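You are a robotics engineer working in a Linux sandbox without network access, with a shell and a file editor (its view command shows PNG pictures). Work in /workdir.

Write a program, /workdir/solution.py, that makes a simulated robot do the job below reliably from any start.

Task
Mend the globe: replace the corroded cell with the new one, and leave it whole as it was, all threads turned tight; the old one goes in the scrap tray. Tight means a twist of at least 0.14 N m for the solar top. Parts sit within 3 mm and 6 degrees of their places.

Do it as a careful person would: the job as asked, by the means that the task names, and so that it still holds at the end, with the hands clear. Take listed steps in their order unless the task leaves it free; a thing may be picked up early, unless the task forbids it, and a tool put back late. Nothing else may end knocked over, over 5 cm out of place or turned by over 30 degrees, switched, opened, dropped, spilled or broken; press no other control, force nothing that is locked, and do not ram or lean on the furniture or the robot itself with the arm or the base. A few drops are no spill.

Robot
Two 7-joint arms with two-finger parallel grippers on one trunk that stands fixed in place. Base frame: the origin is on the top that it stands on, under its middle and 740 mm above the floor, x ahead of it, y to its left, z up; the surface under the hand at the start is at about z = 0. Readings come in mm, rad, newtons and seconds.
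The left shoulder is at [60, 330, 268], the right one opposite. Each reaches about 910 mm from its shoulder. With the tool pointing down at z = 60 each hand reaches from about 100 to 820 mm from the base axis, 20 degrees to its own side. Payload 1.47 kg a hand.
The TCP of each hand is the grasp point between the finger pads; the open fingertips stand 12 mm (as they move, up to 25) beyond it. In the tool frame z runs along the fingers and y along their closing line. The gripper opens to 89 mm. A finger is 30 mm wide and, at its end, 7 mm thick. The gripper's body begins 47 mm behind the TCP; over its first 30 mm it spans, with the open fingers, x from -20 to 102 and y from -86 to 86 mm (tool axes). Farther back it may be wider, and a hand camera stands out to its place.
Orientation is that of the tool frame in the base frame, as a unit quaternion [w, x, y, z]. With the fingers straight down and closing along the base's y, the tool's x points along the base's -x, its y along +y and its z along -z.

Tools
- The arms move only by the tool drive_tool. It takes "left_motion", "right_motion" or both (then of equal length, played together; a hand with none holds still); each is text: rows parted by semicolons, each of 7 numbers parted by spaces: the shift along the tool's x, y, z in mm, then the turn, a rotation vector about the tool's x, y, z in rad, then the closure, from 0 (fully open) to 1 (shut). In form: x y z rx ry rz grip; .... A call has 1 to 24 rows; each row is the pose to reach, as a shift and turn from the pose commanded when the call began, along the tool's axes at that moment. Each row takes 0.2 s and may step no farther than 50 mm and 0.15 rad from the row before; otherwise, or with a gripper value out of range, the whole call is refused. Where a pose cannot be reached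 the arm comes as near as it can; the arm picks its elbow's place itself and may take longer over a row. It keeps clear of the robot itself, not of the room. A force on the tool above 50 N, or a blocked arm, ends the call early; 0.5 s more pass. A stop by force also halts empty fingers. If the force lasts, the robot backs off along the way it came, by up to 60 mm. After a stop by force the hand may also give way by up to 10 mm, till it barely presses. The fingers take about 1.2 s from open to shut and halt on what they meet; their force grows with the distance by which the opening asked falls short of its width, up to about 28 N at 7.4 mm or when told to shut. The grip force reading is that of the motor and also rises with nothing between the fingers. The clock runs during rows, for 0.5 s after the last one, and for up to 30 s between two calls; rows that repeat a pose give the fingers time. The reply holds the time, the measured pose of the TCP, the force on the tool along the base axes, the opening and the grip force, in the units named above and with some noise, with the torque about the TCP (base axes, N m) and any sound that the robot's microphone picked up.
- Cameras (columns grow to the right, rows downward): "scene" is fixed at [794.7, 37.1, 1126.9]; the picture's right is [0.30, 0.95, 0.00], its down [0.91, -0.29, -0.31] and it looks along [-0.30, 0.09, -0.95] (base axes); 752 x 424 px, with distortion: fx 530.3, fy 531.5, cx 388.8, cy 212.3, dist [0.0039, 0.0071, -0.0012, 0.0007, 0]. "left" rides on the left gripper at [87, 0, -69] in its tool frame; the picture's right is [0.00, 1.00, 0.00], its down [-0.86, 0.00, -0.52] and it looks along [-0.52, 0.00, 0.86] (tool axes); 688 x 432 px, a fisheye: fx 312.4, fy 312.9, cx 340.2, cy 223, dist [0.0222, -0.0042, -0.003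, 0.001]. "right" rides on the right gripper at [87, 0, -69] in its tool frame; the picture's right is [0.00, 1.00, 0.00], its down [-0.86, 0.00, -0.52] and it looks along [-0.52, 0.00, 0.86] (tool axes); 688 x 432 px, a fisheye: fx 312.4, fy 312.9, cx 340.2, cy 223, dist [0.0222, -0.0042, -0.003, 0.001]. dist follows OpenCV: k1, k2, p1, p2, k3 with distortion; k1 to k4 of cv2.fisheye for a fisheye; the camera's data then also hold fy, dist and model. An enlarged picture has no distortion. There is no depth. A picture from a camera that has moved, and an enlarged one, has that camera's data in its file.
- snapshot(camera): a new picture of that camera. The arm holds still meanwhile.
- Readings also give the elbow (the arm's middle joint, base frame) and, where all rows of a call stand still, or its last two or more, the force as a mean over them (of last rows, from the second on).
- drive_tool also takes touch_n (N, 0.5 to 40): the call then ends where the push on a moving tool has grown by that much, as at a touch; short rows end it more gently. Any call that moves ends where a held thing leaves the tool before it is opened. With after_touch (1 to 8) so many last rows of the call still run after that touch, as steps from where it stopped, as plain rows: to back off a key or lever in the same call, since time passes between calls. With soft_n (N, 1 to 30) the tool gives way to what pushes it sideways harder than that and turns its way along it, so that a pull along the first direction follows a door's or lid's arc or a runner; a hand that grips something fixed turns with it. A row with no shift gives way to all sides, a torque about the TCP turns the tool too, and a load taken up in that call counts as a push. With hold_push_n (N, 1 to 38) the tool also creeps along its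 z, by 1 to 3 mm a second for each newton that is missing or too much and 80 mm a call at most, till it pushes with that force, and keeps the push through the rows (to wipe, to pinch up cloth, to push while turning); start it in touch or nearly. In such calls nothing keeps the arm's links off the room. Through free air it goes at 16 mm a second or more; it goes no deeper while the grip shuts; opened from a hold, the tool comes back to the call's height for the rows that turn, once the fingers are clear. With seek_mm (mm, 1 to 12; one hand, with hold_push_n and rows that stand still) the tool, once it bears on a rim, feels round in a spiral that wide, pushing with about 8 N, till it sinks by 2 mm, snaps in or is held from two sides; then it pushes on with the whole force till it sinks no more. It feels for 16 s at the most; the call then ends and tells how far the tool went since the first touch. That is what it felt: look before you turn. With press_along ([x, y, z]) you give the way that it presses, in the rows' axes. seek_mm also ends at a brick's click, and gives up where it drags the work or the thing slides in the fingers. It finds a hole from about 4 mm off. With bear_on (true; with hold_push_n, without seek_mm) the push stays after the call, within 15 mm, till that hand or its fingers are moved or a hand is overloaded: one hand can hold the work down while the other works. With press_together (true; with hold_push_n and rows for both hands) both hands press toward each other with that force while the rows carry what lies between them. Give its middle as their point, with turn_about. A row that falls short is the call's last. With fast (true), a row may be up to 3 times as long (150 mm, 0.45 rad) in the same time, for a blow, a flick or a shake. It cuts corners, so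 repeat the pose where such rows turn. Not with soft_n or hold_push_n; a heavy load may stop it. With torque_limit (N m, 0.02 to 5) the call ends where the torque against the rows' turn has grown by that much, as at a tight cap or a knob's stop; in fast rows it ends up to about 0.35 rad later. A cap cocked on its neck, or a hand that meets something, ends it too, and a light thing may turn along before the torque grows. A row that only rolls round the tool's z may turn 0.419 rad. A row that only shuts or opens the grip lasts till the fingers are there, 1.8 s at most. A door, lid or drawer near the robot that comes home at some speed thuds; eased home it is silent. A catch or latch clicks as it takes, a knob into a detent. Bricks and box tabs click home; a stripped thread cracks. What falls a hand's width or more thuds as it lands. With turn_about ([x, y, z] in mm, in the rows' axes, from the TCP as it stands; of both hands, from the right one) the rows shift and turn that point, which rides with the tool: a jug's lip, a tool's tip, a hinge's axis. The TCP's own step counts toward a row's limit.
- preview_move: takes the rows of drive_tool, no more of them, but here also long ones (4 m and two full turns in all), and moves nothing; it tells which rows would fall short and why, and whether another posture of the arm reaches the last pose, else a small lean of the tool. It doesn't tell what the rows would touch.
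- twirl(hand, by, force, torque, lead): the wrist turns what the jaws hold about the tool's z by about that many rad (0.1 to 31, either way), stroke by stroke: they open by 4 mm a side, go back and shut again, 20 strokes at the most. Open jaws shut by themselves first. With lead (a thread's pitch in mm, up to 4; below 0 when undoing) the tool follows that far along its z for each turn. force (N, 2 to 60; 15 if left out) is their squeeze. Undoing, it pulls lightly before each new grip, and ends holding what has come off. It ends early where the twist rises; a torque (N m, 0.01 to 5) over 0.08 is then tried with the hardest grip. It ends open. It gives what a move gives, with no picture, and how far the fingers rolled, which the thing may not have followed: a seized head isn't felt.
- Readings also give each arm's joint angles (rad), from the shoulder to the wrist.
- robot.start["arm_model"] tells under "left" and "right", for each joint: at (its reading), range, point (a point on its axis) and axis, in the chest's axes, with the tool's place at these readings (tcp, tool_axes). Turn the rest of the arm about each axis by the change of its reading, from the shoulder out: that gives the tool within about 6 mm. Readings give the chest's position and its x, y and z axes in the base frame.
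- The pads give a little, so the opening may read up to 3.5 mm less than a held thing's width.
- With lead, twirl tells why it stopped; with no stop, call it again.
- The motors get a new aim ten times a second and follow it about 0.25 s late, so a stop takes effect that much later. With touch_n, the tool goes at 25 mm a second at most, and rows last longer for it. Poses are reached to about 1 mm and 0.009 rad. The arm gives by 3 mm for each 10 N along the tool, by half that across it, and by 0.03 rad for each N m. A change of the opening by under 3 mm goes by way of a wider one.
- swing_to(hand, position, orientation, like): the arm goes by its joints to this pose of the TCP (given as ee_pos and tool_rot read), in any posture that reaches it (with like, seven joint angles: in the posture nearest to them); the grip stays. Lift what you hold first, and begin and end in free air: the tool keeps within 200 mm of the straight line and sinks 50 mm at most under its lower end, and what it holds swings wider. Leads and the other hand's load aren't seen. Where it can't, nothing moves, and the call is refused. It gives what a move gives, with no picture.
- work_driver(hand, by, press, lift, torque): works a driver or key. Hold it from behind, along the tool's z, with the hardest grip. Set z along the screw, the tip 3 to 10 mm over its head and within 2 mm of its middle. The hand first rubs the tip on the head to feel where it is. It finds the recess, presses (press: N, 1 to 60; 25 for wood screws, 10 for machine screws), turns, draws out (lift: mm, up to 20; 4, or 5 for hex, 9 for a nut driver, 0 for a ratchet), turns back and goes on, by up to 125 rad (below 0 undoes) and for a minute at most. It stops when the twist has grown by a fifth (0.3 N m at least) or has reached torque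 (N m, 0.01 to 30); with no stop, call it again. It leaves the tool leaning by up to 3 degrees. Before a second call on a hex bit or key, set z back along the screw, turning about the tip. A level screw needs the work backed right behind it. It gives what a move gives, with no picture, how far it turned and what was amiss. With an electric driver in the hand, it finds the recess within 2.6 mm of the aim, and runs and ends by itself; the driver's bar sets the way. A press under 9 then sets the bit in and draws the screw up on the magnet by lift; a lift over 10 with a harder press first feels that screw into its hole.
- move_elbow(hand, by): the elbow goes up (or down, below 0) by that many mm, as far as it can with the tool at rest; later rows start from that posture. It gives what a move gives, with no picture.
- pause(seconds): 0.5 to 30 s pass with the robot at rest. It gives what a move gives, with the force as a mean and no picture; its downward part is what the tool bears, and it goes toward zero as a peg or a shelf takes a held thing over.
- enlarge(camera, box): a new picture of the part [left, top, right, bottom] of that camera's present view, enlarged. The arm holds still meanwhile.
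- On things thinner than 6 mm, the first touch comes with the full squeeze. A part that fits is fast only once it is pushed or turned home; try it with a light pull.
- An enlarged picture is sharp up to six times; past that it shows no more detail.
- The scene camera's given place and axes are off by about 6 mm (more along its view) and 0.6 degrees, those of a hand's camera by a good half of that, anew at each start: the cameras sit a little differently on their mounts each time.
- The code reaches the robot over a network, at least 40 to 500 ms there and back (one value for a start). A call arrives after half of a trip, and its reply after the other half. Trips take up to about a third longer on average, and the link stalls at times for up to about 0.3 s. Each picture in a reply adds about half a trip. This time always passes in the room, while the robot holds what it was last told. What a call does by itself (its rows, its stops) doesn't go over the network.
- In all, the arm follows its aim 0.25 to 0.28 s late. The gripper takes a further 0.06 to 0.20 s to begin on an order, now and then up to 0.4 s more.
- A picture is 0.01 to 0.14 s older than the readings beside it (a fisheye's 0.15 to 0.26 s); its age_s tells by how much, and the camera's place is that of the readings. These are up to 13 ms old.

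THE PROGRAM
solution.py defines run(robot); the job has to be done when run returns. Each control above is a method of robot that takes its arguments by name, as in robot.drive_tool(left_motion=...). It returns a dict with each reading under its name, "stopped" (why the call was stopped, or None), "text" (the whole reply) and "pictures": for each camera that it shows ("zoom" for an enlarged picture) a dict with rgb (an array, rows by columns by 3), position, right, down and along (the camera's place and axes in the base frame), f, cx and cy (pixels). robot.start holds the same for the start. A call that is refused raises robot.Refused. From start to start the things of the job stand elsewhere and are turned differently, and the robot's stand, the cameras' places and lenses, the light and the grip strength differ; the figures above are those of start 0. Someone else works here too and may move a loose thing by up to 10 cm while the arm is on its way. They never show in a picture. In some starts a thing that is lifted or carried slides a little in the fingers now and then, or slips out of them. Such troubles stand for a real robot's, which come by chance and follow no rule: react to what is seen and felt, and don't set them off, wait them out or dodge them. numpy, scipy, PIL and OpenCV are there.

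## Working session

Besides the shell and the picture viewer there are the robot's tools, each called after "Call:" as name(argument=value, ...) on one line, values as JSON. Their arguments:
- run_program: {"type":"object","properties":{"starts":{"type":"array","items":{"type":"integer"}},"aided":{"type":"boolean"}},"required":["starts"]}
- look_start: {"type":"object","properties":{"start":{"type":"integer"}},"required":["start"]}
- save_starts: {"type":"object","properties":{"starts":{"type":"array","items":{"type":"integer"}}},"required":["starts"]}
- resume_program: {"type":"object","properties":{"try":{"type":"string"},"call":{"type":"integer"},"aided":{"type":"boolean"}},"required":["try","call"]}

Start 0 reads:
time: 0.0
left_ee_pos: [359.4, 291.4, 325.9]
left_tool_rot: [0.0, 0.0, 1.0, 0.0]
left_force: [-0.1, 0.2, 0.4]
left_torque: [0.02, -0.03, 0.02]
left_grip_width: 89.1
left_grasp_force: 0.0
left_joint angles: [1.237, -0.904, -0.691, 2.264, -0.527, 1.644, -2.419]
left_elbow: [26.5, 534.2, 480.5]
right_ee_pos: [391.2, -20.2, 427.5]
right_tool_rot: [0.0, 0.0, 1.0, 0.0]
right_force: [0.8, 0.3, 0.2]
right_torque: [0.01, -0.02, 0.0]
right_grip_width: 88.6
right_grasp_force: 0.1
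right_joint angles: [0.644, -0.028, 0.105, 1.496, 0.003, 1.674, -2.393]
right_elbow: [93.5, -297.0, 559.6]
chest position: [0.2, 0.1, 267.9]
chest axes: [[1.0, 0.0002, 0.0], [-0.0002, 1.0, 0.0], [0.0, 0.0, 1.0]]
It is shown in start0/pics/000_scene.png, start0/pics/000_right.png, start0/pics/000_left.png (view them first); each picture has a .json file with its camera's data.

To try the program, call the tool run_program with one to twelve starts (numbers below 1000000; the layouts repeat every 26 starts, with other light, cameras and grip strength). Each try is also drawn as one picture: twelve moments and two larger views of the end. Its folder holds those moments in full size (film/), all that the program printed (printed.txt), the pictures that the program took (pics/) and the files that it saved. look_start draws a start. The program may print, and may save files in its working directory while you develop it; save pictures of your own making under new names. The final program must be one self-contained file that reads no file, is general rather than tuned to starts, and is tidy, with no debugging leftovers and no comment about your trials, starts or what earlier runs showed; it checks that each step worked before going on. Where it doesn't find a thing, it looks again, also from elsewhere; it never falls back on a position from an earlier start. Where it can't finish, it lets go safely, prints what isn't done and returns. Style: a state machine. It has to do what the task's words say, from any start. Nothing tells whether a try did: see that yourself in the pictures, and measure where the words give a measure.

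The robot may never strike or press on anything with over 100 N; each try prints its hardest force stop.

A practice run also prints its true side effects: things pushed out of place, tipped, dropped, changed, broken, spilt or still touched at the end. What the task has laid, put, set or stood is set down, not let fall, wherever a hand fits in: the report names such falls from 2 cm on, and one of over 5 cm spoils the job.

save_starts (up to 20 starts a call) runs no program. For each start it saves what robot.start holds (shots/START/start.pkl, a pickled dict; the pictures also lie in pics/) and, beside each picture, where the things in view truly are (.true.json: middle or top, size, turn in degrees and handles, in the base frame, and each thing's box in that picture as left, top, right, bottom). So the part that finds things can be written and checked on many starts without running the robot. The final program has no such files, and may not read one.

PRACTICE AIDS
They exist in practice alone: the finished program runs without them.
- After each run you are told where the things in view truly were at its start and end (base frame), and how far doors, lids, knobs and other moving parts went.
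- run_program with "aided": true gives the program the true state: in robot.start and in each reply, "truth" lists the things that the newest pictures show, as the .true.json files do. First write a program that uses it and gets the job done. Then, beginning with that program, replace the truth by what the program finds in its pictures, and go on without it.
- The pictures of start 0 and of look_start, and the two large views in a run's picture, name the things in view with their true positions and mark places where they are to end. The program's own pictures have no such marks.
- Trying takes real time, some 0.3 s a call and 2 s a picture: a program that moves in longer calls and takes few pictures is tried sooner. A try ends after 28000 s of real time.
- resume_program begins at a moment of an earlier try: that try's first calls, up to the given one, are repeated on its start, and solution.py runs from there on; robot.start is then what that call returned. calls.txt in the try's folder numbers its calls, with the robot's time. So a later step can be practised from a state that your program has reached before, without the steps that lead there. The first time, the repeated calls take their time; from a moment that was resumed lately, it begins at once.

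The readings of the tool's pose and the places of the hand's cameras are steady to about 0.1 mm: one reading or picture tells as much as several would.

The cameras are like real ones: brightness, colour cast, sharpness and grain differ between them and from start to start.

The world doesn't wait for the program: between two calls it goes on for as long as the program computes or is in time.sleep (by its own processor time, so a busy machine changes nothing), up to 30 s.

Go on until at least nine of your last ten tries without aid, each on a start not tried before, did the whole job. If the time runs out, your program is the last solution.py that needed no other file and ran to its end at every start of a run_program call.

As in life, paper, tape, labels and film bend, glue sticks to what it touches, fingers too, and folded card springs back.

```bash
cd /workdir; ls -laR . | head -50; cat start0/pics/*.json; nproc; free -g; python3 -c "import cv2, scipy, numpy; print(cv2.__version__, scipy.__version__, numpy.__version__)"
```

```text
.:
total 16
drwxr-xr-x  4 agent agent 4096 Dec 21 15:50 .
drwxr-xr-x 22 root  root  4096 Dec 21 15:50 ..
drwxr-xr-x  2 agent agent 4096 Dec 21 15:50 pics
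drwxr-xr-x  3 agent agent 4096 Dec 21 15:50 start0

./pics:
total 8
drwxr-xr-x 2 agent agent 4096 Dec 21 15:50 .
drwxr-xr-x 4 agent agent 4096 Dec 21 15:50 ..

./start0:
total 12
drwxr-xr-x 3 agent agent 4096 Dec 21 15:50 .
drwxr-xr-x 4 agent agent 4096 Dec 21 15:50 ..
drwxr-xr-x 2 agent agent 4096 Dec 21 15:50 pics

./start0/pics:
total 1364
drwxr-xr-x 2 agent agent   4096 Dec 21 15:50 .
drwxr-xr-x 3 agent agent   4096 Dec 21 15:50 ..
-rw-r--r-- 1 agent agent    267 Jan  1  1970 000_left.json
-rw-r--r-- 1 agent agent 443356 Jan  1  1970 000_left.png
-rw-r--r-- 1 agent agent    265 Jan  1  1970 000_right.json
-rw-r--r-- 1 agent agent 475151 Jan  1  1970 000_right.png
-rw-r--r-- 1 agent agent    271 Jan  1  1970 000_scene.json
-rw-r--r-- 1 agent agent 449750 Jan  1  1970 000_scene.png
{"position": [273.0, 291.9, 394.9], "right": [-0.0015, 1.0, 0.0002], "down": [0.8563, 0.0012, 0.5166], "along": [0.5166, 0.0009, -0.8563], "f": 312.4, "cx": 340.2, "cy": 223.0, "fy": 312.9, "dist": [0.0222, -0.0042, -0.003, 0.001], "model": "fisheye", "age_s": 0.243}{"position": [304.0, -19.8, 497.3], "right": [-0.001, 1.0, -0.0002], "down": [0.8565, 0.001, 0.5161], "along": [0.5161, 0.0003, -0.8565], "f": 312.4, "cx": 340.2, "cy": 223.0, "fy": 312.9, "dist": [0.0222, -0.0042, -0.003, 0.001], "model": "fisheye", "age_s": 0.25}{"position": [794.7, 37.1, 1126.9], "right": [0.3046, 0.9525, 0.0], "down": [0.9055, -0.2896, -0.3103], "along": [-0.2956, 0.0945, -0.9506], "f": 530.3, "cx": 388.8, "cy": 212.3, "fy": 531.5, "dist": [0.0039, 0.0071, -0.0012, 0.0007, 0], "model": "radial", "age_s": 0.06}2
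               total        used        free      shared  buff/cache   available
Mem:               3           0           3           0           0           3
Swap:              0           0           0
4.12.0 1.16.1 2.3.5
```

View /workdir/start0/pics/000_scene.png

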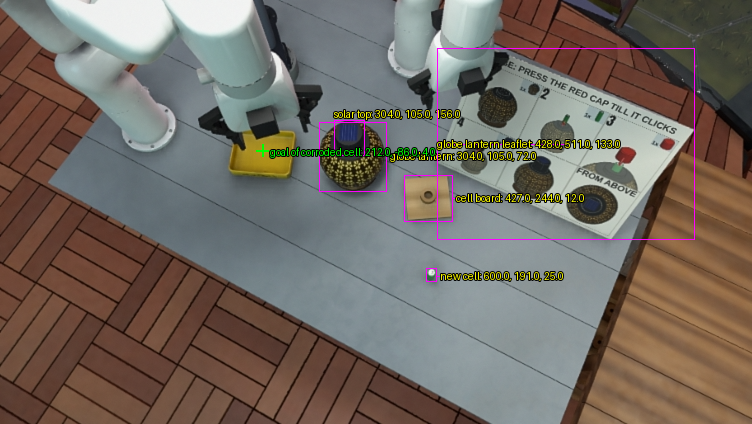

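View /workdir/start0/pics/000_right.png

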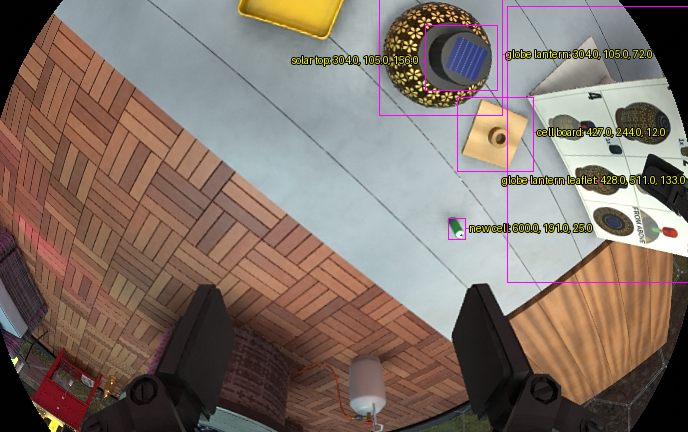

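View /workdir/start0/pics/000_left.png

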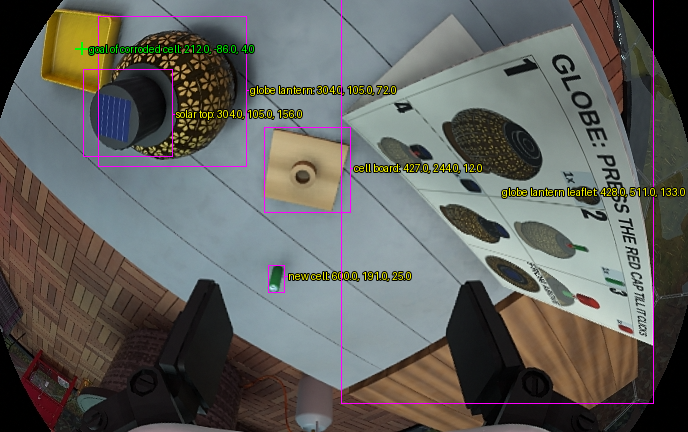

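Call:
save_starts(starts=[0,1,2,3,4,5,6,7,8,9,10,11,12,13,14,15,16,17,18,19])

```text
shots/0: start.pkl, pics/000_scene.true.json, pics/000_right.true.json, pics/000_left.true.json
shots/1: start.pkl, pics/000_scene.true.json, pics/000_right.true.json, pics/000_left.true.json
shots/2: start.pkl, pics/000_scene.true.json, pics/000_right.true.json, pics/000_left.true.json
shots/3: start.pkl, pics/000_scene.true.json, pics/000_right.true.json, pics/000_left.true.json
shots/4: start.pkl, pics/000_scene.true.json, pics/000_right.true.json, pics/000_left.true.json
shots/5: start.pkl, pics/000_scene.true.json, pics/000_right.true.json, pics/000_left.true.json
shots/6: start.pkl, pics/000_scene.true.json, pics/000_right.true.json, pics/000_left.true.json
shots/7: start.pkl, pics/000_scene.true.json, pics/000_right.true.json, pics/000_left.true.json
shots/8: start.pkl, pics/000_scene.true.json, pics/000_right.true.json, pics/000_left.true.json
shots/9: start.pkl, pics/000_scene.true.json, pics/000_right.true.json, pics/000_left.true.json
shots/10: start.pkl, pics/000_scene.true.json, pics/000_right.true.json, pics/000_left.true.json
shots/11: start.pkl, pics/000_scene.true.json, pics/000_right.true.json, pics/000_left.true.json
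shots/12: start.pkl, pics/000_scene.true.json, pics/000_right.true.json, pics/000_left.true.json
shots/13: start.pkl, pics/000_scene.true.json, pics/000_right.true.json, pics/000_left.true.json
shots/14: start.pkl, pics/000_scene.true.json, pics/000_right.true.json, pics/000_left.true.json
shots/15: start.pkl, pics/000_scene.true.json, pics/000_right.true.json, pics/000_left.true.json
shots/16: start.pkl, pics/000_scene.true.json, pics/000_right.true.json, pics/000_left.true.json
shots/17: start.pkl, pics/000_scene.true.json, pics/000_right.true.json, pics/000_left.true.json
shots/18: start.pkl, pics/000_scene.true.json, pics/000_right.true.json, pics/000_left.true.json
shots/19: start.pkl, pics/000_scene.true.json, pics/000_right.true.json, pics/000_left.true.json
```

```bash
cd /workdir; ls -R shots | head -30; cat shots/0/pics/*scene*.true.json; python3 -c "
import pickle
d=pickle.load(open('shots/0/start.pkl','rb'))
for k,v in d.items():
    if k!='pictures': print(k,v)
    else:
        for c,p in v.items(): print(c,{a:b for a,b in p.items() if a!='rgb'})
"
```

```text
shots:
0
1
10
11
12
13
14
15
16
17
18
19
2
3
4
5
6
7
8
9

shots/0:
pics
start.pkl

shots/0/pics:
000_left.json
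000_left.png
000_left.true.json
{"time_s": 0.0, "things": [{"name": "globe lantern", "centre": [304.0, 105.0, 72.0], "size": [143.0, 143.0, 144.0], "yaw": 70.0, "tilt": 0, "foot_top_z": [0.0, 144.0], "box": [319, 122, 386, 191]}, {"name": "new cell", "centre": [600.0, 191.0, 25.0], "size": [18.0, 18.0, 50.0], "yaw": 35.0, "tilt": 0, "foot_top_z": [0.0, 50.0], "box": [426, 268, 436, 281]}, {"name": "solar top", "centre": [304.0, 105.0, 156.0], "size": [58.0, 58.0, 44.0], "yaw": 70.0, "tilt": 0, "foot_top_z": [134.0, 178.0], "box": [334, 120, 364, 155]}, {"name": "scrap tray", "top": [212.0, -86.0, 4.0], "size": [134.0, 104.0], "yaw": 68.0}, {"name": "cell board", "centre": [427.0, 244.0, 12.0], "size": [100.0, 100.0, 24.0], "yaw": 77.0, "tilt": 0, "foot_top_z": [0.0, 24.0], "box": [404, 175, 452, 221]}, {"name": "globe lantern leaflet", "centre": [428.0, 511.0, 133.0], "size": [420.0, 193.0, 265.0], "yaw": 46.0, "tilt": 0, "foot_top_z": [0.0, 265.0], "box": [437, 48, 694, 239]}]}stopped None
text time: 0.0
left_ee_pos: [359.4, 291.4, 325.9]
left_tool_rot: [0.0, 0.0, 1.0, 0.0]
left_force: [-0.1, 0.2, 0.4]
left_torque: [0.02, -0.03, 0.02]
left_grip_width: 89.1
left_grasp_force: 0.0
left_joint angles: [1.237, -0.904, -0.691, 2.264, -0.527, 1.644, -2.419]
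left_elbow: [26.5, 534.2, 480.5]
right_ee_pos: [391.2, -20.2, 427.5]
right_tool_rot: [0.0, 0.0, 1.0, 0.0]
right_force: [0.8, 0.3, 0.2]
right_torque: [0.01, -0.02, 0.0]
right_grip_width: 88.6
right_grasp_force: 0.1
right_joint angles: [0.644, -0.028, 0.105, 1.496, 0.003, 1.674, -2.393]
right_elbow: [93.5, -297.0, 559.6]
chest position: [0.2, 0.1, 267.9]
chest axes: [[1.0, 0.0002, 0.0], [-0.0002, 1.0, 0.0], [0.0, 0.0, 1.0]]
time 0.0
left_ee_pos [359.4, 291.4, 325.9]
left_tool_rot [0.0, 0.0, 1.0, 0.0]
left_force [-0.1, 0.2, 0.4]
left_torque [0.02, -0.03, 0.02]
left_grip_width 89.1
left_grasp_force 0.0
left_joint angles [1.237, -0.904, -0.691, 2.264, -0.527, 1.644, -2.419]
left_elbow [26.5, 534.2, 480.5]
right_ee_pos [391.2, -20.2, 427.5]
right_tool_rot [0.0, 0.0, 1.0, 0.0]
right_force [0.8, 0.3, 0.2]
right_torque [0.01, -0.02, 0.0]
right_grip_width 88.6
right_grasp_force 0.1
right_joint angles [0.644, -0.028, 0.105, 1.496, 0.003, 1.674, -2.393]
right_elbow [93.5, -297.0, 559.6]
chest position [0.2, 0.1, 267.9]
chest axes [[1.0, 0.0002, 0.0], [-0.0002, 1.0, 0.0], [0.0, 0.0, 1.0]]
scene {'position': array([ 794.7,   37.1, 1126.9]), 'right': array([0.3046, 0.9525, 0.    ]), 'down': array([ 0.9055, -0.2896, -0.3103]), 'along': array([-0.2956,  0.0945, -0.9506]), 'f': 530.3, 'cx': 388.8, 'cy': 212.3, 'fy': 531.5, 'dist': array([ 0.0039,  0.0071, -0.0012,  0.0007,  0.    ]), 'model': 'radial', 'age_s': 0.06}
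right {'position': array([304. , -19.8, 497.3]), 'right': array([-1.e-03,  1.e+00, -2.e-04]), 'down': array([0.8565, 0.001 , 0.5161]), 'along': array([ 5.161e-01,  3.000e-04, -8.565e-01]), 'f': 312.4, 'cx': 340.2, 'cy': 223.0, 'fy': 312.9, 'dist': array([ 0.0222, -0.0042, -0.003 ,  0.001 ]), 'model': 'fisheye', 'age_s': 0.25}
left {'position': array([273. , 291.9, 394.9]), 'right': array([-1.5e-03,  1.0e+00,  2.0e-04]), 'down': array([0.8563, 0.0012, 0.5166]), 'along': array([ 0.5166,  0.0009, -0.8563]), 'f': 312.4, 'cx': 340.2, 'cy': 223.0, 'fy': 312.9, 'dist': array([ 0.0222, -0.0042, -0.003 ,  0.001 ]), 'model': 'fisheye', 'age_s': 0.243}
arm_model {'left': {'at': [1.23657, -0.90495, -0.69045, 2.26282, -0.52657, 1.6434, -2.4185], 'range': [[-3.05433, 3.05433], [-2.02458, 2.05949], [-3.05433, 3.05433], [-0.05236, 3.15905], [-3.05433, 3.05433], [-1.65806, 3.10669], [-3.05433, 3.05433]], 'point': [[60.0, 330.0, 0.0], [60.0, 330.0, 0.0], [-15.6, 547.7, 181.0], [24.2, 535.0, 212.9], [302.5, 341.5, 304.6], [302.5, 341.5, 304.6], [359.6, 291.3, 207.6]], 'axis': [[0.0, 0.0, -1.0], [0.9447, 0.328, 0.0], [0.258, -0.7429, -0.6177], [0.5993, 0.6245, -0.5008], [-0.7481, 0.6596, -0.0726], [0.6613, 0.7501, 0.0004], [-0.0003, -0.0003, 1.0]], 'slides': [False, False, False, False, False, False, False], 'tcp': [359.6, 291.3, 57.8], 'tool_axes': [[-1.0, -0.0005, -0.0003], [-0.0005, 1.0, 0.0003], [0.0003, 0.0003, -1.0]]}, 'right': {'at': [0.64472, -0.02723, 0.10472, 1.49575, 0.00279, 1.67307, -2.39197], 'range': [[-3.05433, 3.05433], [-2.02458, 2.05949], [-3.05433, 3.05433], [-0.05236, 3.15905], [-3.05433, 3.05433], [-1.65806, 3.10669], [-3.05433, 3.05433]], 'point': [[60.0, -330.0, 0.0], [60.0, -330.0, 0.0], [53.6, -334.8, 292.9], [92.0, -299.1, 294.4], [335.5, -72.1, 406.4], [335.5, -72.1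, 406.4], [391.1, -20.3, 309.4]], 'axis': [[0.0, 0.0, 1.0], [-0.601, 0.7992, 0.0], [-0.0218, -0.0164, 0.9996], [-0.6812, 0.7321, -0.0028], [0.7281, 0.6778, 0.102], [-0.6814, 0.7319, -0.0001], [0.0, -0.0001, -1.0]], 'slides': [False, False, False, False, False, False, False], 'tcp': [391.1, -20.4, 159.6], 'tool_axes': [[-1.0, -0.0001, 0.0], [-0.0001, 1.0, -0.0001], [0.0, -0.0001, -1.0]]}}
```

Call:
save_starts(starts=[20,21,22,23,24,25,26,27,28,29,30,31,32,33,34,35,36,37,38,39])

```text
shots/20: start.pkl, pics/000_scene.true.json, pics/000_right.true.json, pics/000_left.true.json
shots/21: start.pkl, pics/000_scene.true.json, pics/000_right.true.json, pics/000_left.true.json
shots/22: start.pkl, pics/000_scene.true.json, pics/000_right.true.json, pics/000_left.true.json
shots/23: start.pkl, pics/000_scene.true.json, pics/000_right.true.json, pics/000_left.true.json
shots/24: start.pkl, pics/000_scene.true.json, pics/000_right.true.json, pics/000_left.true.json
shots/25: start.pkl, pics/000_scene.true.json, pics/000_right.true.json, pics/000_left.true.json
shots/26: start.pkl, pics/000_scene.true.json, pics/000_right.true.json, pics/000_left.true.json
shots/27: start.pkl, pics/000_scene.true.json, pics/000_right.true.json, pics/000_left.true.json
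shots/28: start.pkl, pics/000_scene.true.json, pics/000_right.true.json, pics/000_left.true.json
shots/29: start.pkl, pics/000_scene.true.json, pics/000_right.true.json, pics/000_left.true.json
shots/30: start.pkl, pics/000_scene.true.json, pics/000_right.true.json, pics/000_left.true.json
shots/31: start.pkl, pics/000_scene.true.json, pics/000_right.true.json, pics/000_left.true.json
shots/32: start.pkl, pics/000_scene.true.json, pics/000_right.true.json, pics/000_left.true.json
shots/33: start.pkl, pics/000_scene.true.json, pics/000_right.true.json, pics/000_left.true.json
shots/34: start.pkl, pics/000_scene.true.json, pics/000_right.true.json, pics/000_left.true.json
shots/35: start.pkl, pics/000_scene.true.json, pics/000_right.true.json, pics/000_left.true.json
shots/36: start.pkl, pics/000_scene.true.json, pics/000_right.true.json, pics/000_left.true.json
shots/37: start.pkl, pics/000_scene.true.json, pics/000_right.true.json, pics/000_left.true.json
shots/38: start.pkl, pics/000_scene.true.json, pics/000_right.true.json, pics/000_left.true.json
shots/39: start.pkl, pics/000_scene.true.json, pics/000_right.true.json, pics/000_left.true.json
```

```bash
cd /workdir; mkdir -p w; cat > w/mont.py <<'E'
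import pickle, numpy as np, cv2, json
for k in range(2):
    ims=[]
    for s in range(k*12,k*12+12):
        try: d=pickle.load(open(f'shots/{s}/start.pkl','rb'))
        except Exception: continue
        im=d['pictures']['scene']['rgb'][:,:,::-1].copy()
        im=cv2.resize(im,(640,361))
        cv2.putText(im,str(s),(5,25),0,0.9,(0,0,255),2)
        ims.append(im)
    while len(ims)%3: ims.append(ims[0]*0)
    cv2.imwrite(f'w/m{k}.png',np.vstack([np.hstack(ims[i:i+3]) for i in range(0,len(ims),3)]))
for s in range(28):
    d=pickle.load(open(f'shots/{s}/start.pkl','rb'))
    T={}
    for c in ('scene','left','right'):
        for t in json.load(open(f'shots/{s}/pics/000_{c}.true.json'))['things']: T[t['name']]=t
    print(s,d['left_ee_pos'],d['right_ee_pos'],d['pictures']['scene']['position'],d['pictures']['scene']['rgb'].shape)
    print('    ',' | '.join(f"{n[-8:]} {[int(x) for x in t.get('centre',t.get('top'))]} {[int(x) for x in t['size']]} {t['yaw']:.0f}" for n,t in T.items()))
E
python3 w/mont.py
```

```text
0 [359.4, 291.4, 325.9] [391.2, -20.2, 427.5] [ 794.7   37.1 1126.9] (424, 752, 3)
      lantern [304, 105, 72] [143, 143, 144] 70 | new cell [600, 191, 25] [18, 18, 50] 35 | olar top [304, 105, 156] [58, 58, 44] 70 | rap tray [212, -86, 4] [134, 104] 68 | ll board [427, 244, 12] [100, 100, 24] 77 |  leaflet [428, 511, 133] [420, 193, 265] 46
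1 [353.7, 298.5, 379.4] [391.6, -12.9, 401.0] [ 643.3  -37.3 1100.8] (424, 752, 3)
      lantern [256, 100, 72] [143, 143, 144] 70 | new cell [358, 215, 25] [18, 18, 50] -3 | olar top [256, 100, 156] [58, 58, 44] 70 | rap tray [143, -63, 4] [134, 104] 60 |  leaflet [322, 526, 133] [420, 193, 265] 59 | ll board [471, 239, 12] [100, 100, 24] 32
2 [412.1, 384.5, 353.7] [390.9, -23.4, 426.2] [ 824.8  169.6 1086. ] (424, 752, 3)
      lantern [454, 111, 72] [143, 143, 144] 61 | new cell [315, 222, 25] [18, 18, 50] 38 | olar top [454, 111, 156] [58, 58, 44] 61 | rap tray [191, 26, 4] [134, 104] 37 |  leaflet [390, 531, 133] [420, 193, 265] 56 | ll board [533, 311, 12] [100, 100, 24] 29
3 [360.1, 154.0, 370.9] [327.0, -330.1, 357.1] [ 589.8 -207.8 1086.5] (424, 752, 3)
      lantern [307, -13, 72] [143, 143, 144] 33 | new cell [176, 88, 25] [18, 18, 50] -97 | olar top [307, -13, 156] [58, 58, 44] 33 | rap tray [105, -108, 4] [134, 104] 63 | ll board [424, 138, 12] [100, 100, 24] 45 |  leaflet [377, 407, 133] [420, 193, 265] 45
4 [349.5, 303.4, 407.0] [387.4, -57.2, 340.6] [ 657.    27.2 1107. ] (424, 752, 3)
      lantern [354, 65, 72] [143, 143, 144] 0 | new cell [441, 323, 25] [18, 18, 50] -74 | olar top [354, 65, 156] [58, 58, 44] 0 | rap tray [148, -64, 14] [140, 110, 28] 53 |  leaflet [389, 498, 133] [420, 193, 265] 39 | ll board [464, 214, 12] [100, 100, 24] 35
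5 [333.8, 204.8, 421.8] [370.6, -126.3, 399.5] [ 755.9    6.9 1073.1] (424, 752, 3)
      lantern [359, 51, 72] [143, 143, 144] 21 | new cell [403, 214, 25] [18, 18, 50] 83 | olar top [359, 51, 156] [58, 58, 44] 21 | rap tray [171, -63, 14] [140, 110, 28] 50 |  leaflet [384, 474, 133] [420, 193, 265] 46
6 [461.9, -26.5, 351.1] [344.0, -494.5, 359.4] [-106.6   22.8  776.7] (424, 752, 3)
      lantern [116, -129, 72] [143, 143, 144] -86 | new cell [12, -141, 25] [18, 18, 50] 171 | olar top [116, -129, 156] [58, 58, 44] -86 | rap tray [224, 172, 4] [134, 104] -115 |  leaflet [429, -352, 133] [420, 193, 265] -71 | ll board [180, -270, 12] [100, 100, 24] -90
7 [378.7, 99.1, 403.0] [319.5, -226.3, 406.5] [-303.8   83.7 1400.4] (424, 752, 3)
      lantern [245, -48, 72] [143, 143, 144] -43 | new cell [228, -190, 25] [18, 18, 50] 167 | olar top [245, -48, 156] [58, 58, 44] -43 | rap tray [181, 169, 14] [140, 110, 28] -107 |  leaflet [442, -434, 133] [420, 193, 265] -88 | ll board [201, -343, 12] [100, 100, 24] -74
8 [383.2, 79.7, 378.1] [356.8, -161.1, 415.6] [-131.4 -169.5 1087.4] (424, 752, 3)
      lantern [160, -26, 72] [143, 143, 144] -145 | new cell [197, -219, 33] [18, 18, 50] 113 | olar top [160, -26, 156] [58, 58, 44] -145 | rap tray [231, 217, 14] [140, 110, 28] -62 |  leaflet [434, -307, 133] [420, 193, 265] -85 | ll board [231, -218, 12] [100, 100, 24] -94
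9 [373.8, 272.8, 359.6] [461.8, -32.7, 343.7] [ 749.8 -159.6 1431.1] (424, 752, 3)
      lantern [376, 150, 72] [143, 143, 144] 45 | new cell [502, 25, 25] [18, 18, 50] 157 | olar top [376, 150, 156] [58, 58, 44] 45 | rap tray [245, -39, 14] [140, 110, 28] 61 |  leaflet [474, 509, 133] [420, 193, 265] 30 | ll board [565, 204, 12] [100, 100, 24] 37
10 [401.9, 229.3, 337.2] [549.7, -330.3, 337.1] [ 920.5  162.2 1108.8] (424, 752, 3)
      lantern [336, 95, 72] [143, 143, 144] 98 | new cell [464, 37, 25] [18, 18, 50] 0 | olar top [336, 95, 156] [58, 58, 44] 98 | rap tray [246, -89, 4] [134, 104] 48 | ll board [506, 239, 12] [100, 100, 24] 32 |  leaflet [462, 494, 133] [420, 193, 265] 52
11 [357.1, 161.0, 394.1] [377.6, -104.0, 371.3] [ 850.5 -112.3 1424.8] (424, 752, 3)
      lantern [486, 36, 72] [143, 143, 144] 30 | new cell [428, 194, 25] [18, 18, 50] -137 | olar top [486, 36, 156] [58, 58, 44] 30 | rap tray [254, -57, 14] [140, 110, 28] 19 | ll board [559, 209, 12] [100, 100, 24] 58
12 [324.9, 218.3, 428.7] [385.3, -69.7, 425.8] [974.2 348.6 913.5] (424, 752, 3)
      lantern [284, 69, 72] [143, 143, 144] 25 | new cell [411, 195, 33] [18, 18, 50] -123 | olar top [284, 69, 156] [58, 58, 44] 25 | rap tray [129, -61, 4] [134, 104] 54 | ll board [423, 239, 12] [100, 100, 24] 40 |  leaflet [365, 488, 133] [420, 193, 265] 55
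13 [348.9, 178.0, 394.6] [379.8, -95.7, 387.7] [978.2 271.1 945.8] (424, 752, 3)
      lantern [317, 28, 72] [143, 143, 144] 32 | new cell [189, 117, 25] [18, 18, 50] 33 | olar top [317, 28, 156] [58, 58, 44] 32 | rap tray [137, -38, 4] [134, 104] 46 | ll board [491, 260, 12] [100, 100, 24] 26 |  leaflet [380, 481, 133] [420, 193, 265] 48
14 [351.3, 392.4, 336.1] [318.0, 39.9, 405.5] [912.5 367.4 932.8] (424, 752, 3)
      lantern [155, 153, 72] [143, 143, 144] 107 | new cell [317, 116, 25] [18, 18, 50] 49 | olar top [155, 153, 156] [58, 58, 44] 107 | rap tray [116, -87, 4] [134, 104] 50 |  leaflet [322, 504, 133] [420, 193, 265] 58 | ll board [407, 194, 12] [100, 100, 24] 44
15 [381.8, 87.2, 344.4] [351.1, -173.8, 333.4] [-125.7  -96.6 1079.4] (424, 752, 3)
      lantern [176, -41, 72] [143, 143, 144] -78 | new cell [289, -136, 25] [18, 18, 50] -9 | olar top [176, -41, 156] [58, 58, 44] -78 | rap tray [192, 140, 14] [140, 110, 28] -92 |  leaflet [428, -429, 133] [420, 193, 265] -94 | ll board [204, -283, 12] [100, 100, 24] -65
16 [357.3, 160.2, 404.8] [340.5, -193.2, 423.4] [1083.9 -415.3  912.8] (424, 752, 3)
      lantern [479, -53, 72] [143, 143, 144] -48 | new cell [600, 81, 25] [18, 18, 50] -122 | olar top [479, -53, 156] [58, 58, 44] -48 | rap tray [259, -34, 4] [134, 104] -21
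17 [367.8, 134.6, 388.2] [363.6, -145.2, 340.2] [ 545.5 -179.4 1087.1] (424, 752, 3)
      lantern [267, -1, 72] [143, 143, 144] 68 | new cell [441, 143, 33] [18, 18, 50] 131 | olar top [267, -1, 156] [58, 58, 44] 68 | rap tray [99, -114, 14] [140, 110, 28] 34 | ll board [398, 162, 12] [100, 100, 24] 44 |  leaflet [369, 409, 133] [420, 193, 265] 38
18 [369.4, 130.4, 368.5] [360.5, -152.3, 430.2] [ 881.  -260.4 1461.4] (424, 752, 3)
      lantern [453, -30, 72] [143, 143, 144] 43 | new cell [617, 125, 25] [18, 18, 50] -17 | olar top [453, -30, 156] [58, 58, 44] 43 | rap tray [226, -74, 14] [140, 110, 28] 65 | ll board [543, 254, 12] [100, 100, 24] 17
19 [360.4, 290.6, 423.7] [391.7, -3.5, 392.1] [1252.4  312.   753.7] (424, 752, 3)
      lantern [358, 172, 72] [143, 143, 144] 48 | new cell [415, 22, 25] [18, 18, 50] 175 | olar top [358, 172, 156] [58, 58, 44] 48 | rap tray [229, -24, 14] [140, 110, 28] 69 |  leaflet [485, 513, 133] [420, 193, 265] 42
20 [348.9, 177.9, 387.0] [380.6, -91.2, 355.0] [ 750.7  122.2 1086.8] (424, 752, 3)
      lantern [312, 44, 72] [143, 143, 144] -12 | new cell [350, 186, 25] [18, 18, 50] -72 | olar top [312, 44, 156] [58, 58, 44] -12 | rap tray [144, -76, 14] [140, 110, 28] 58 | ll board [507, 204, 12] [100, 100, 24] 74 |  leaflet [356, 483, 133] [420, 193, 265] 52
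21 [461.9, 26.4, 381.7] [426.4, -415.6, 356.3] [1244.3 -518.7  752.5] (424, 752, 3)
      lantern [508, -190, 72] [143, 143, 144] -36 | new cell [561, -28, 25] [18, 18, 50] -180 | olar top [508, -190, 156] [58, 58, 44] -36 | rap tray [277, -27, 14] [140, 110, 28] -33
22 [365.0, 142.5, 356.2] [359.7, -154.5, 330.4] [1145.8 -405.5  881.5] (424, 752, 3)
      lantern [442, 32, 72] [143, 143, 144] 26 | new cell [627, -70, 25] [18, 18, 50] -47 | olar top [442, 32, 156] [58, 58, 44] 26 | rap tray [240, -113, 14] [140, 110, 28] 0
23 [305.5, 245.0, 400.5] [377.2, -105.9, 326.7] [ 722.2   16.6 1132.5] (424, 752, 3)
      lantern [328, 92, 72] [143, 143, 144] 26 | new cell [527, 142, 25] [18, 18, 50] 173 | olar top [328, 92, 156] [58, 58, 44] 26 | rap tray [108, -95, 14] [140, 110, 28] 48 |  leaflet [339, 475, 133] [420, 193, 265] 56 | ll board [456, 215, 12] [100, 100, 24] 54
24 [366.3, 138.8, 363.6] [367.9, -134.3, 363.4] [ 682.5 -412.6 1073.4] (424, 752, 3)
      lantern [486, 16, 72] [143, 143, 144] -11 | new cell [705, -102, 33] [18, 18, 50] -8 | olar top [486, 16, 156] [58, 58, 44] -11 | rap tray [276, -88, 14] [140, 110, 28] 1
25 [335.8, 201.1, 395.4] [371.5, -123.8, 416.7] [ 517.2 -107.4 1122.8] (424, 752, 3)
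      lantern [246, 41, 72] [143, 143, 144] 58 | new cell [386, 193, 33] [18, 18, 50] 39 | olar top [246, 41, 156] [58, 58, 44] 58 | rap tray [84, -124, 4] [134, 104] 19 | ll board [387, 231, 12] [100, 100, 24] 40 |  leaflet [336, 478, 133] [420, 193, 265] 41
26 [382.3, 261.1, 355.7] [460.0, -51.4, 354.0] [ 668.5 -116.5 1138.6] (424, 752, 3)
      lantern [304, 105, 72] [143, 143, 144] 70 | new cell [600, 191, 25] [18, 18, 50] 35 | olar top [304, 105, 156] [58, 58, 44] 70 | rap tray [212, -86, 14] [140, 110, 28] 68 | ll board [427, 244, 12] [100, 100, 24] 77 |  leaflet [428, 511, 133] [420, 193, 265] 46
27 [326.9, 327.5, 392.9] [391.4, 8.2, 390.7] [1146.8  576.7 1161.6] (424, 752, 3)
      lantern [256, 100, 72] [143, 143, 144] 70 | new cell [358, 215, 25] [18, 18, 50] -3 | olar top [256, 100, 156] [58, 58, 44] 70 | rap tray [143, -63, 4] [134, 104] 60 |  leaflet [322, 526, 133] [420, 193, 265] 59 | ll board [471, 239, 12] [100, 100, 24] 32
```

View /workdir/w/m0.png

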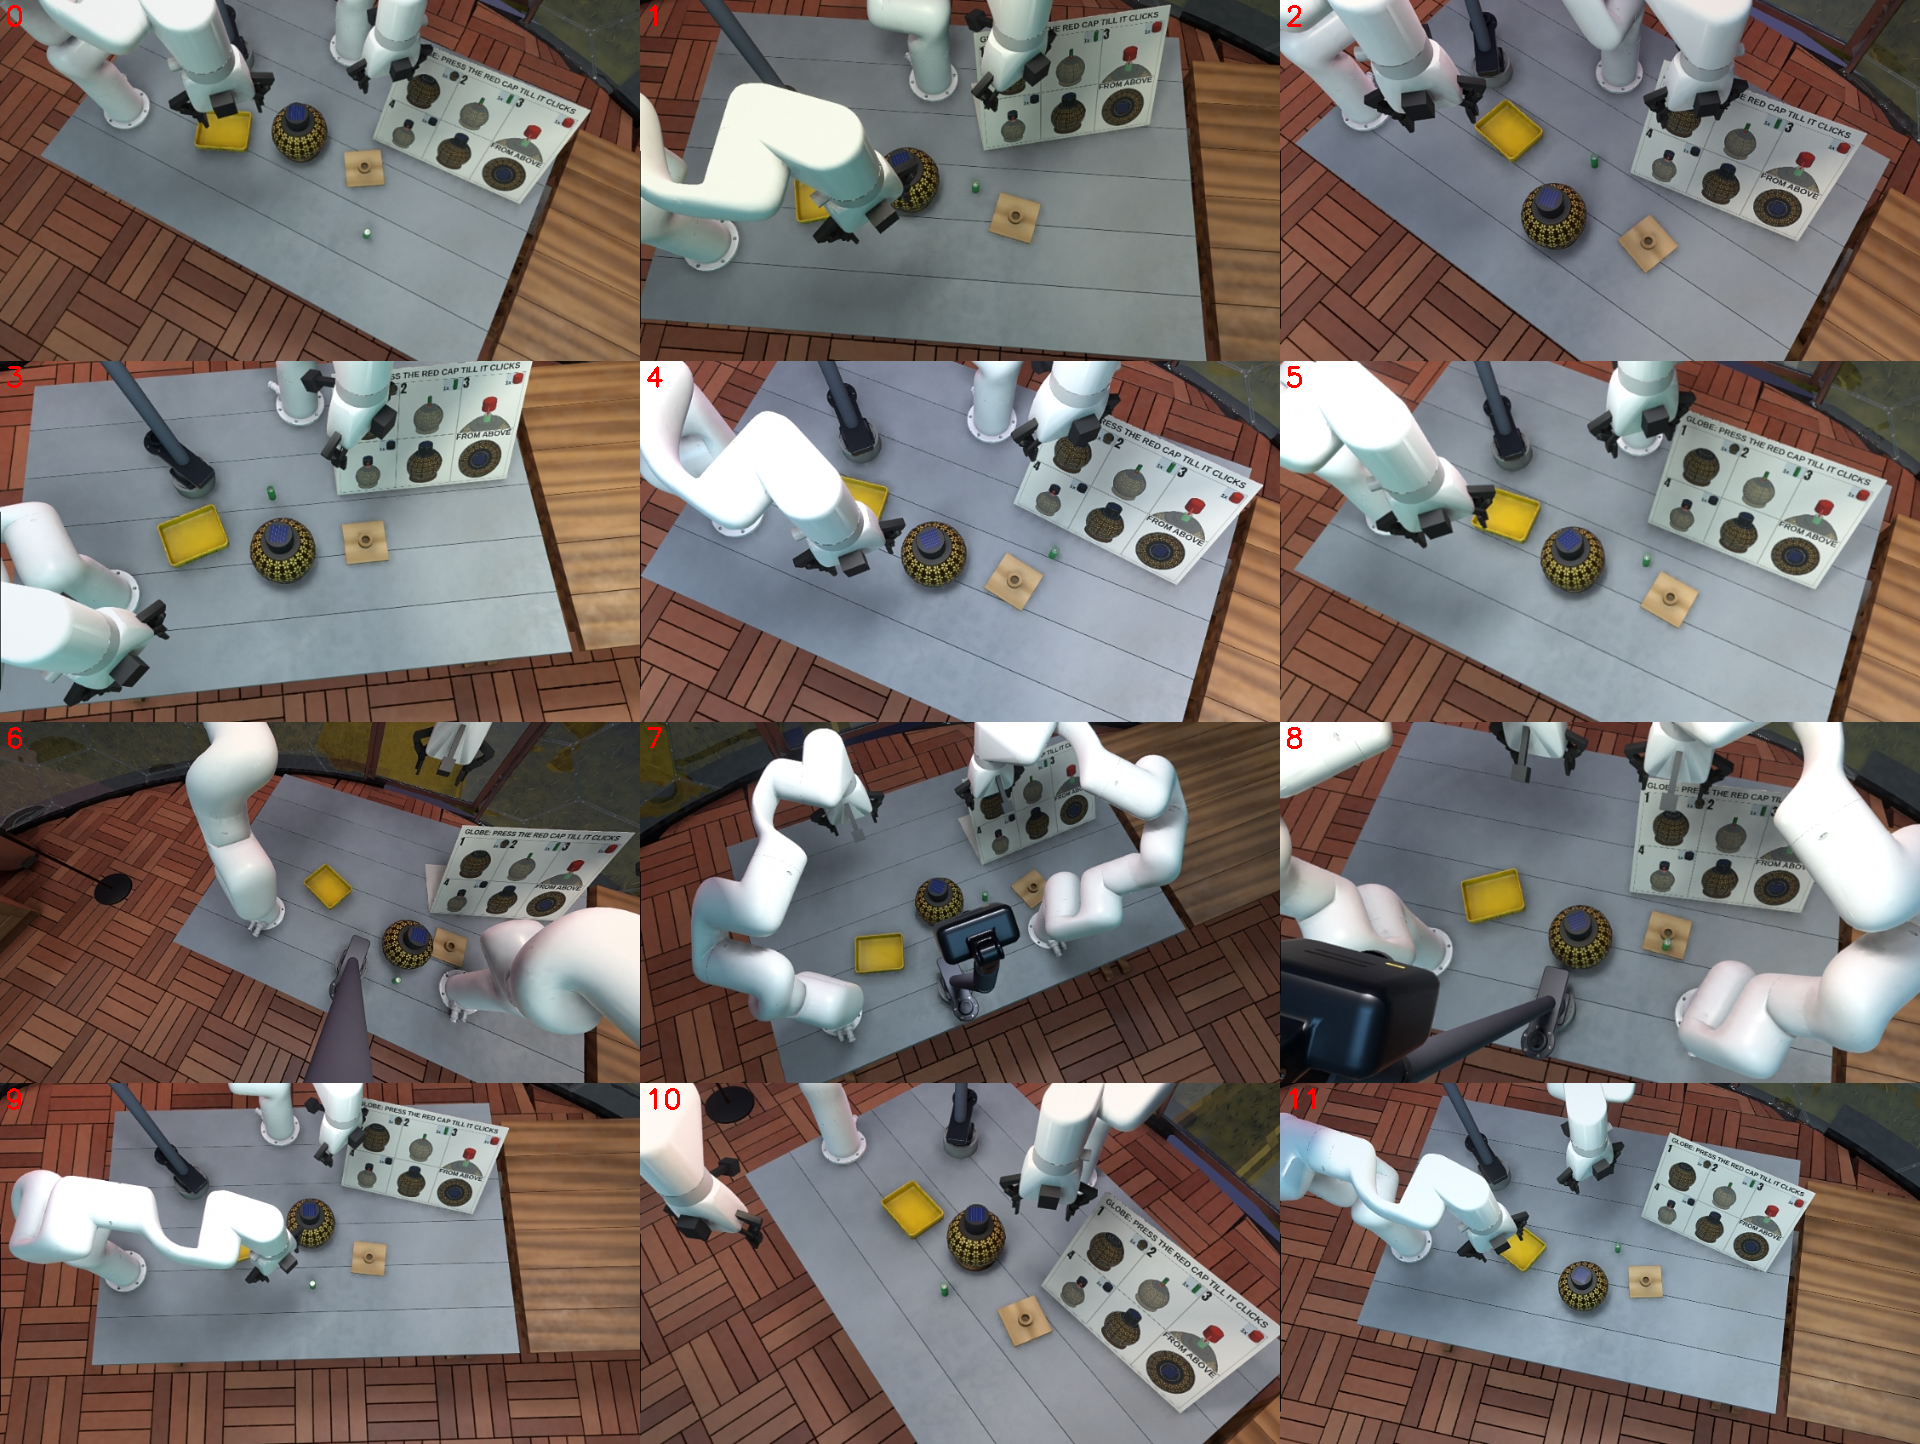

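View /workdir/w/m1.png

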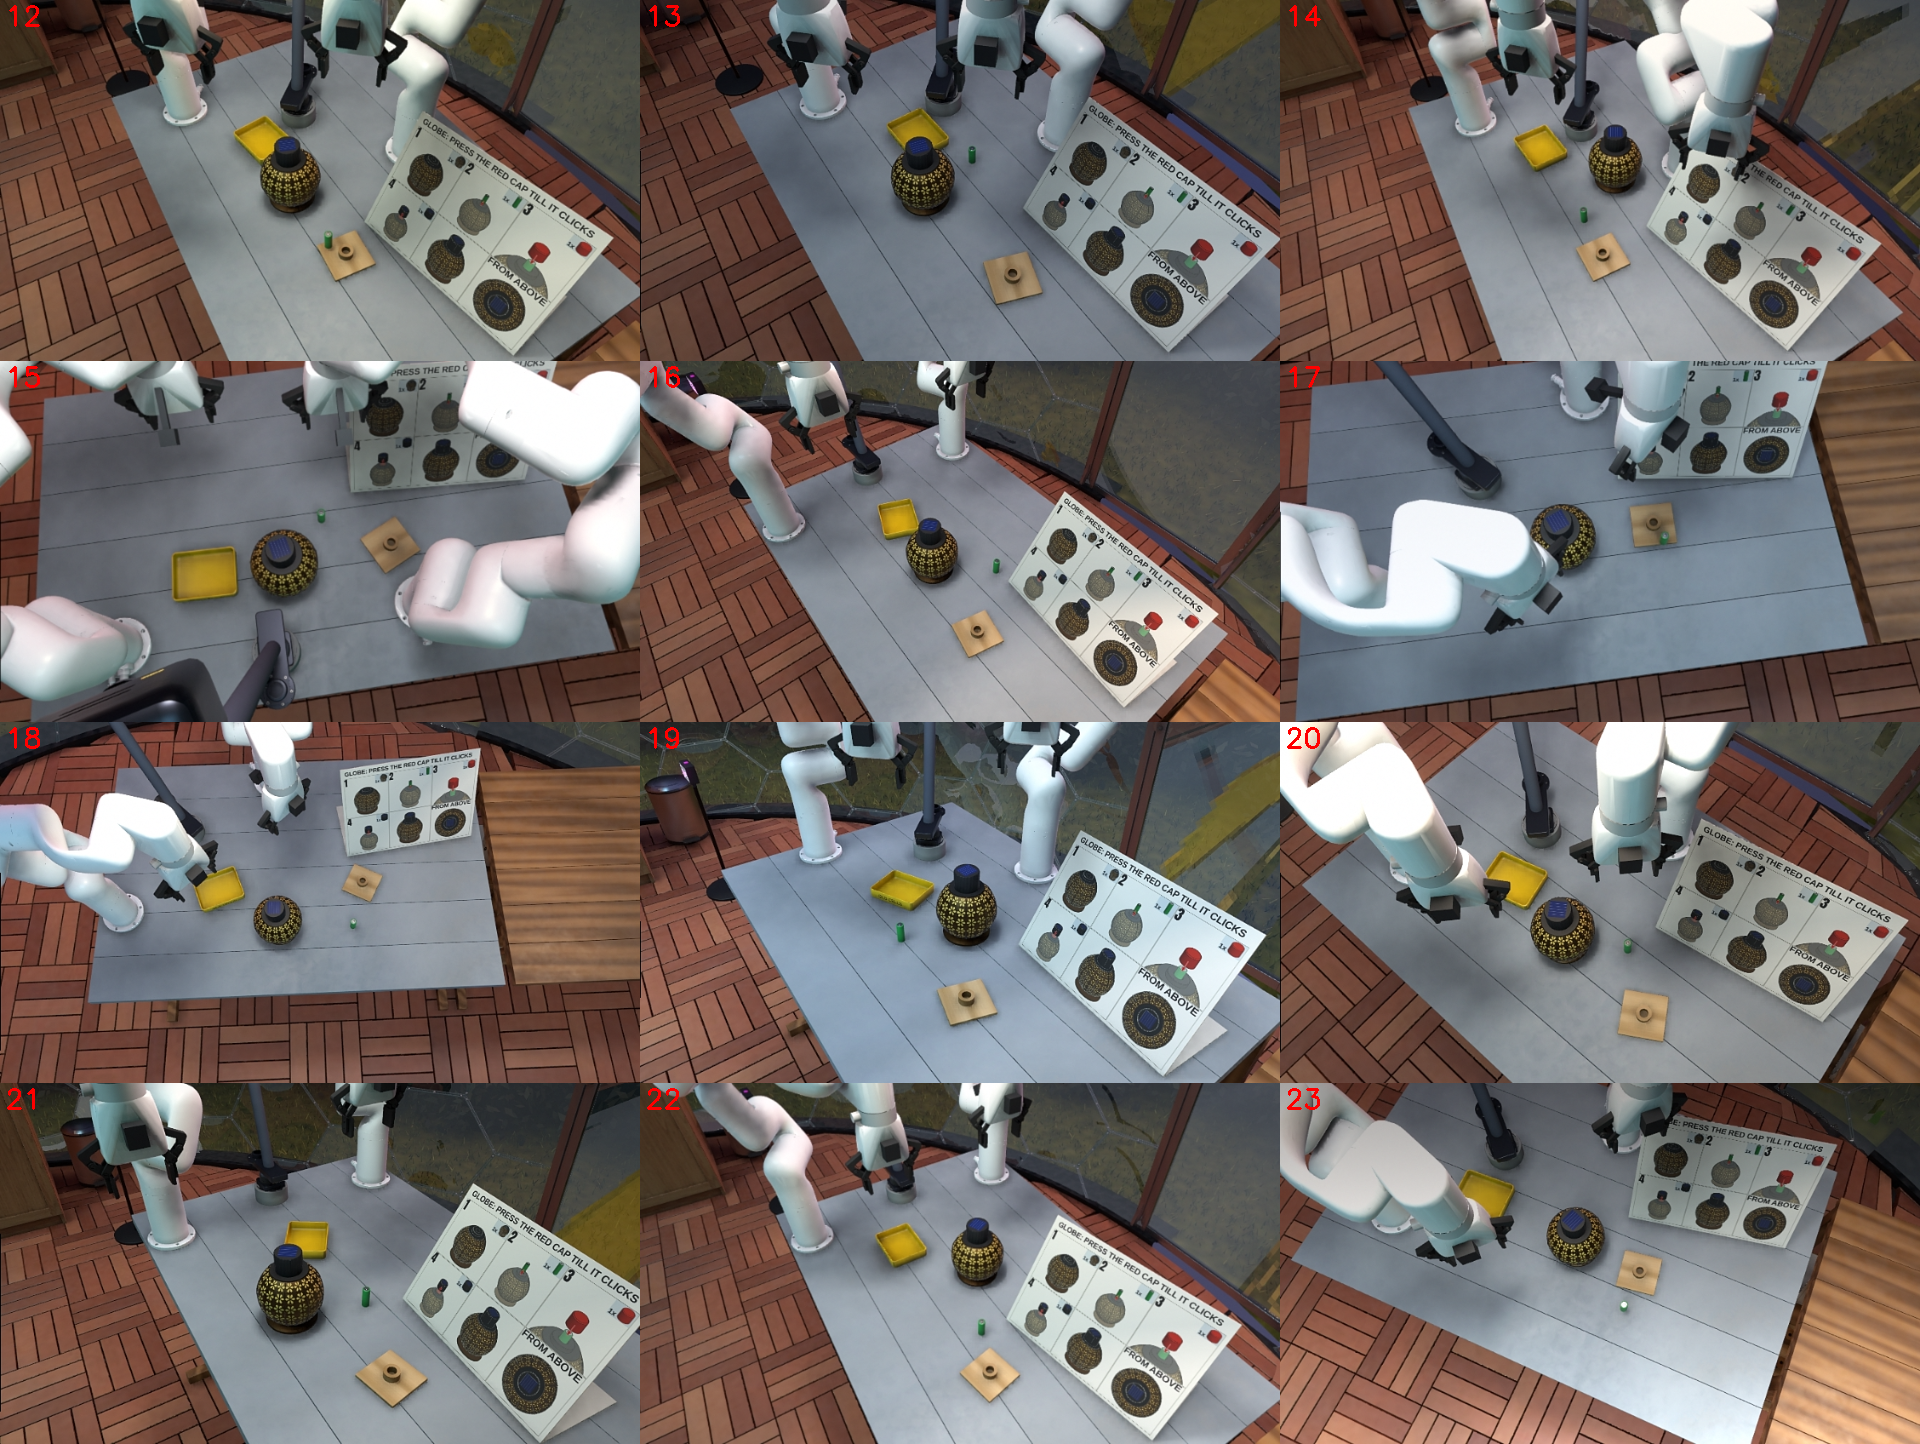

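```bash
cd /workdir; cat > solution.py <<'E'
import json
def run(robot):
    for t in robot.start['truth'] if isinstance(robot.start['truth'],list) else [robot.start['truth']]: print(t)
    for box in ([440,125,752,424],[480,140,640,280],[590,190,740,340],[450,230,620,380],[340,155,440,275],[340,290,440,370],[260,160,360,280]):
        r=robot.enlarge(camera='scene',box=box)
        print(r['text']); print({k:(v if k!='rgb' else v.shape) for k,v in r['pictures']['zoom'].items()})
E
```

```text
(no output)
```

Call:
run_program(starts=[19], aided=true)

```text
start 19: the program ran to its end; ended at 2 s after 7 calls; force stops 0; side effects: none; picture: runs/003_start19/film.png
truly, at the start (base frame, mm): globe lantern middle [358.0, 172.0, 72.0], turned 48.0 degrees; new cell middle [415.0, 22.0, 25.0], turned 175.0 degrees; solar top middle [358.0, 172.0, 156.0], turned 48.0 degrees; scrap tray top [229.0, -24.0, 4.0], turned 69.0 degrees; scrap tray middle [229.0, -24.0, 14.0], turned 69.0 degrees; globe lantern leaflet middle [485.0, 513.0, 133.0], turned 42.0 degrees
truly, at the end (base frame, mm): globe lantern middle [358.0, 172.0, 72.0], turned 48.0 degrees; new cell middle [415.0, 22.0, 25.0], turned 175.0 degrees; solar top middle [358.0, 172.0, 156.0], turned 48.0 degrees; scrap tray top [229.0, -24.0, 4.0], turned 69.0 degrees; scrap tray middle [229.0, -24.0, 14.0], turned 69.0 degrees; globe lantern leaflet middle [485.0, 513.0, 133.0], turned 42.0 degrees
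.0]}
{'name': 'scrap tray', 'top': [229.0, -24.0, 4.0], 'size': [134.0, 104.0], 'yaw': 69.0}
{'name': 'scrap tray', 'centre': [229.0, -24.0, 14.0], 'size': [140.0, 110.0, 28.0], 'yaw': 69.0, 'tilt': 0, 'foot_top_z': [0.0, 28.0]}
{'name': 'globe lantern leaflet', 'centre': [485.0, 513.0, 133.0], 'size': [420.0, 193.0, 265.0], 'yaw': 42.0, 'tilt': 0, 'foot_top_z': [0.0, 265.0]}
1.41 times; it has an f, cx and cy of its own
{'position': array([1252.4,  312. ,  753.7]), 'right': array([-0.1553,  0.9879,  0.    ]), 'down': array([ 0.5771,  0.0908, -0.8116]), 'along': array([-0.8018, -0.1261, -0.5842]), 'f': 784.7, 'cx': 205.0, 'cy': 122.6, 'age_s': 0.043, 'rgb': (421, 752, 3)}
3.01 times; it has an f, cx and cy of its own
{'position': array([1252.4,  312. ,  753.7]), 'right': array([-0.1553,  0.9879,  0.    ]), 'down': array([ 0.5771,  0.0908, -0.8116]), 'along': array([-0.8018, -0.1261, -0.5842]), 'f': 1677.6, 'cx': -139.1, 'cy': 216.9, 'age_s': 0.032, 'rgb': (421, 752, 3)}
2.81 times; it has an f, cx and cy of its own
{'position': array([1252.4,  312. ,  753.7]), 'right': array([-0.1553,  0.9879,  0.    ]), 'down': array([ 0.5771,  0.0908, -0.8116]), 'along': array([-0.8018, -0.1261, -0.5842]), 'f': 1566.0, 'cx': -339.5, 'cy': 62.1, 'age_s': 0.055, 'rgb': (421, 752, 3)}
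2.81 times; it has an f, cx and cy of its own
{'position': array([1252.4,  312. ,  753.7]), 'right': array([-0.1553,  0.9879,  0.    ]), 'down': array([ 0.5771,  0.0908, -0.8116]), 'along': array([-0.8018, -0.1261, -0.5842]), 'f': 1564.2, 'cx': -34.4, 'cy': -49.7, 'age_s': 0.054, 'rgb': (421, 752, 3)}
3.51 times; it has an f, cx and cy of its own
{'position': array([1252.4,  312. ,  753.7]), 'right': array([-0.1553,  0.9879,  0.    ]), 'down': array([ 0.5771,  0.0908, -0.8116]), 'along': array([-0.8018, -0.1261, -0.5842]), 'f': 1956.4, 'cx': 371.7, 'cy': 200.6, 'age_s': 0.034, 'rgb': (421, 752, 3)}
5.26 times; it has an f, cx and cy of its own
{'position': array([1252.4,  312. ,  753.7]), 'right': array([-0.1553,  0.9879,  0.    ]), 'down': array([ 0.5771,  0.0908, -0.8116]), 'along': array([-0.8018, -0.1261, -0.5842]), 'f': 2930.5, 'cx': 369.6, 'cy': -408.1, 'age_s': 0.03, 'rgb': (421, 752, 3)}
3.51 times; it has an f, cx and cy of its own
{'position': array([1252.4,  312. ,  753.7]), 'right': array([-0.1553,  0.9879,  0.    ]), 'down': array([ 0.5771,  0.0908, -0.8116]), 'along': array([-0.8018, -0.1261, -0.5842]), 'f': 1955.0, 'cx': 652.7, 'cy': 183.2, 'age_s': 0.046, 'rgb': (421, 752, 3)}
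```

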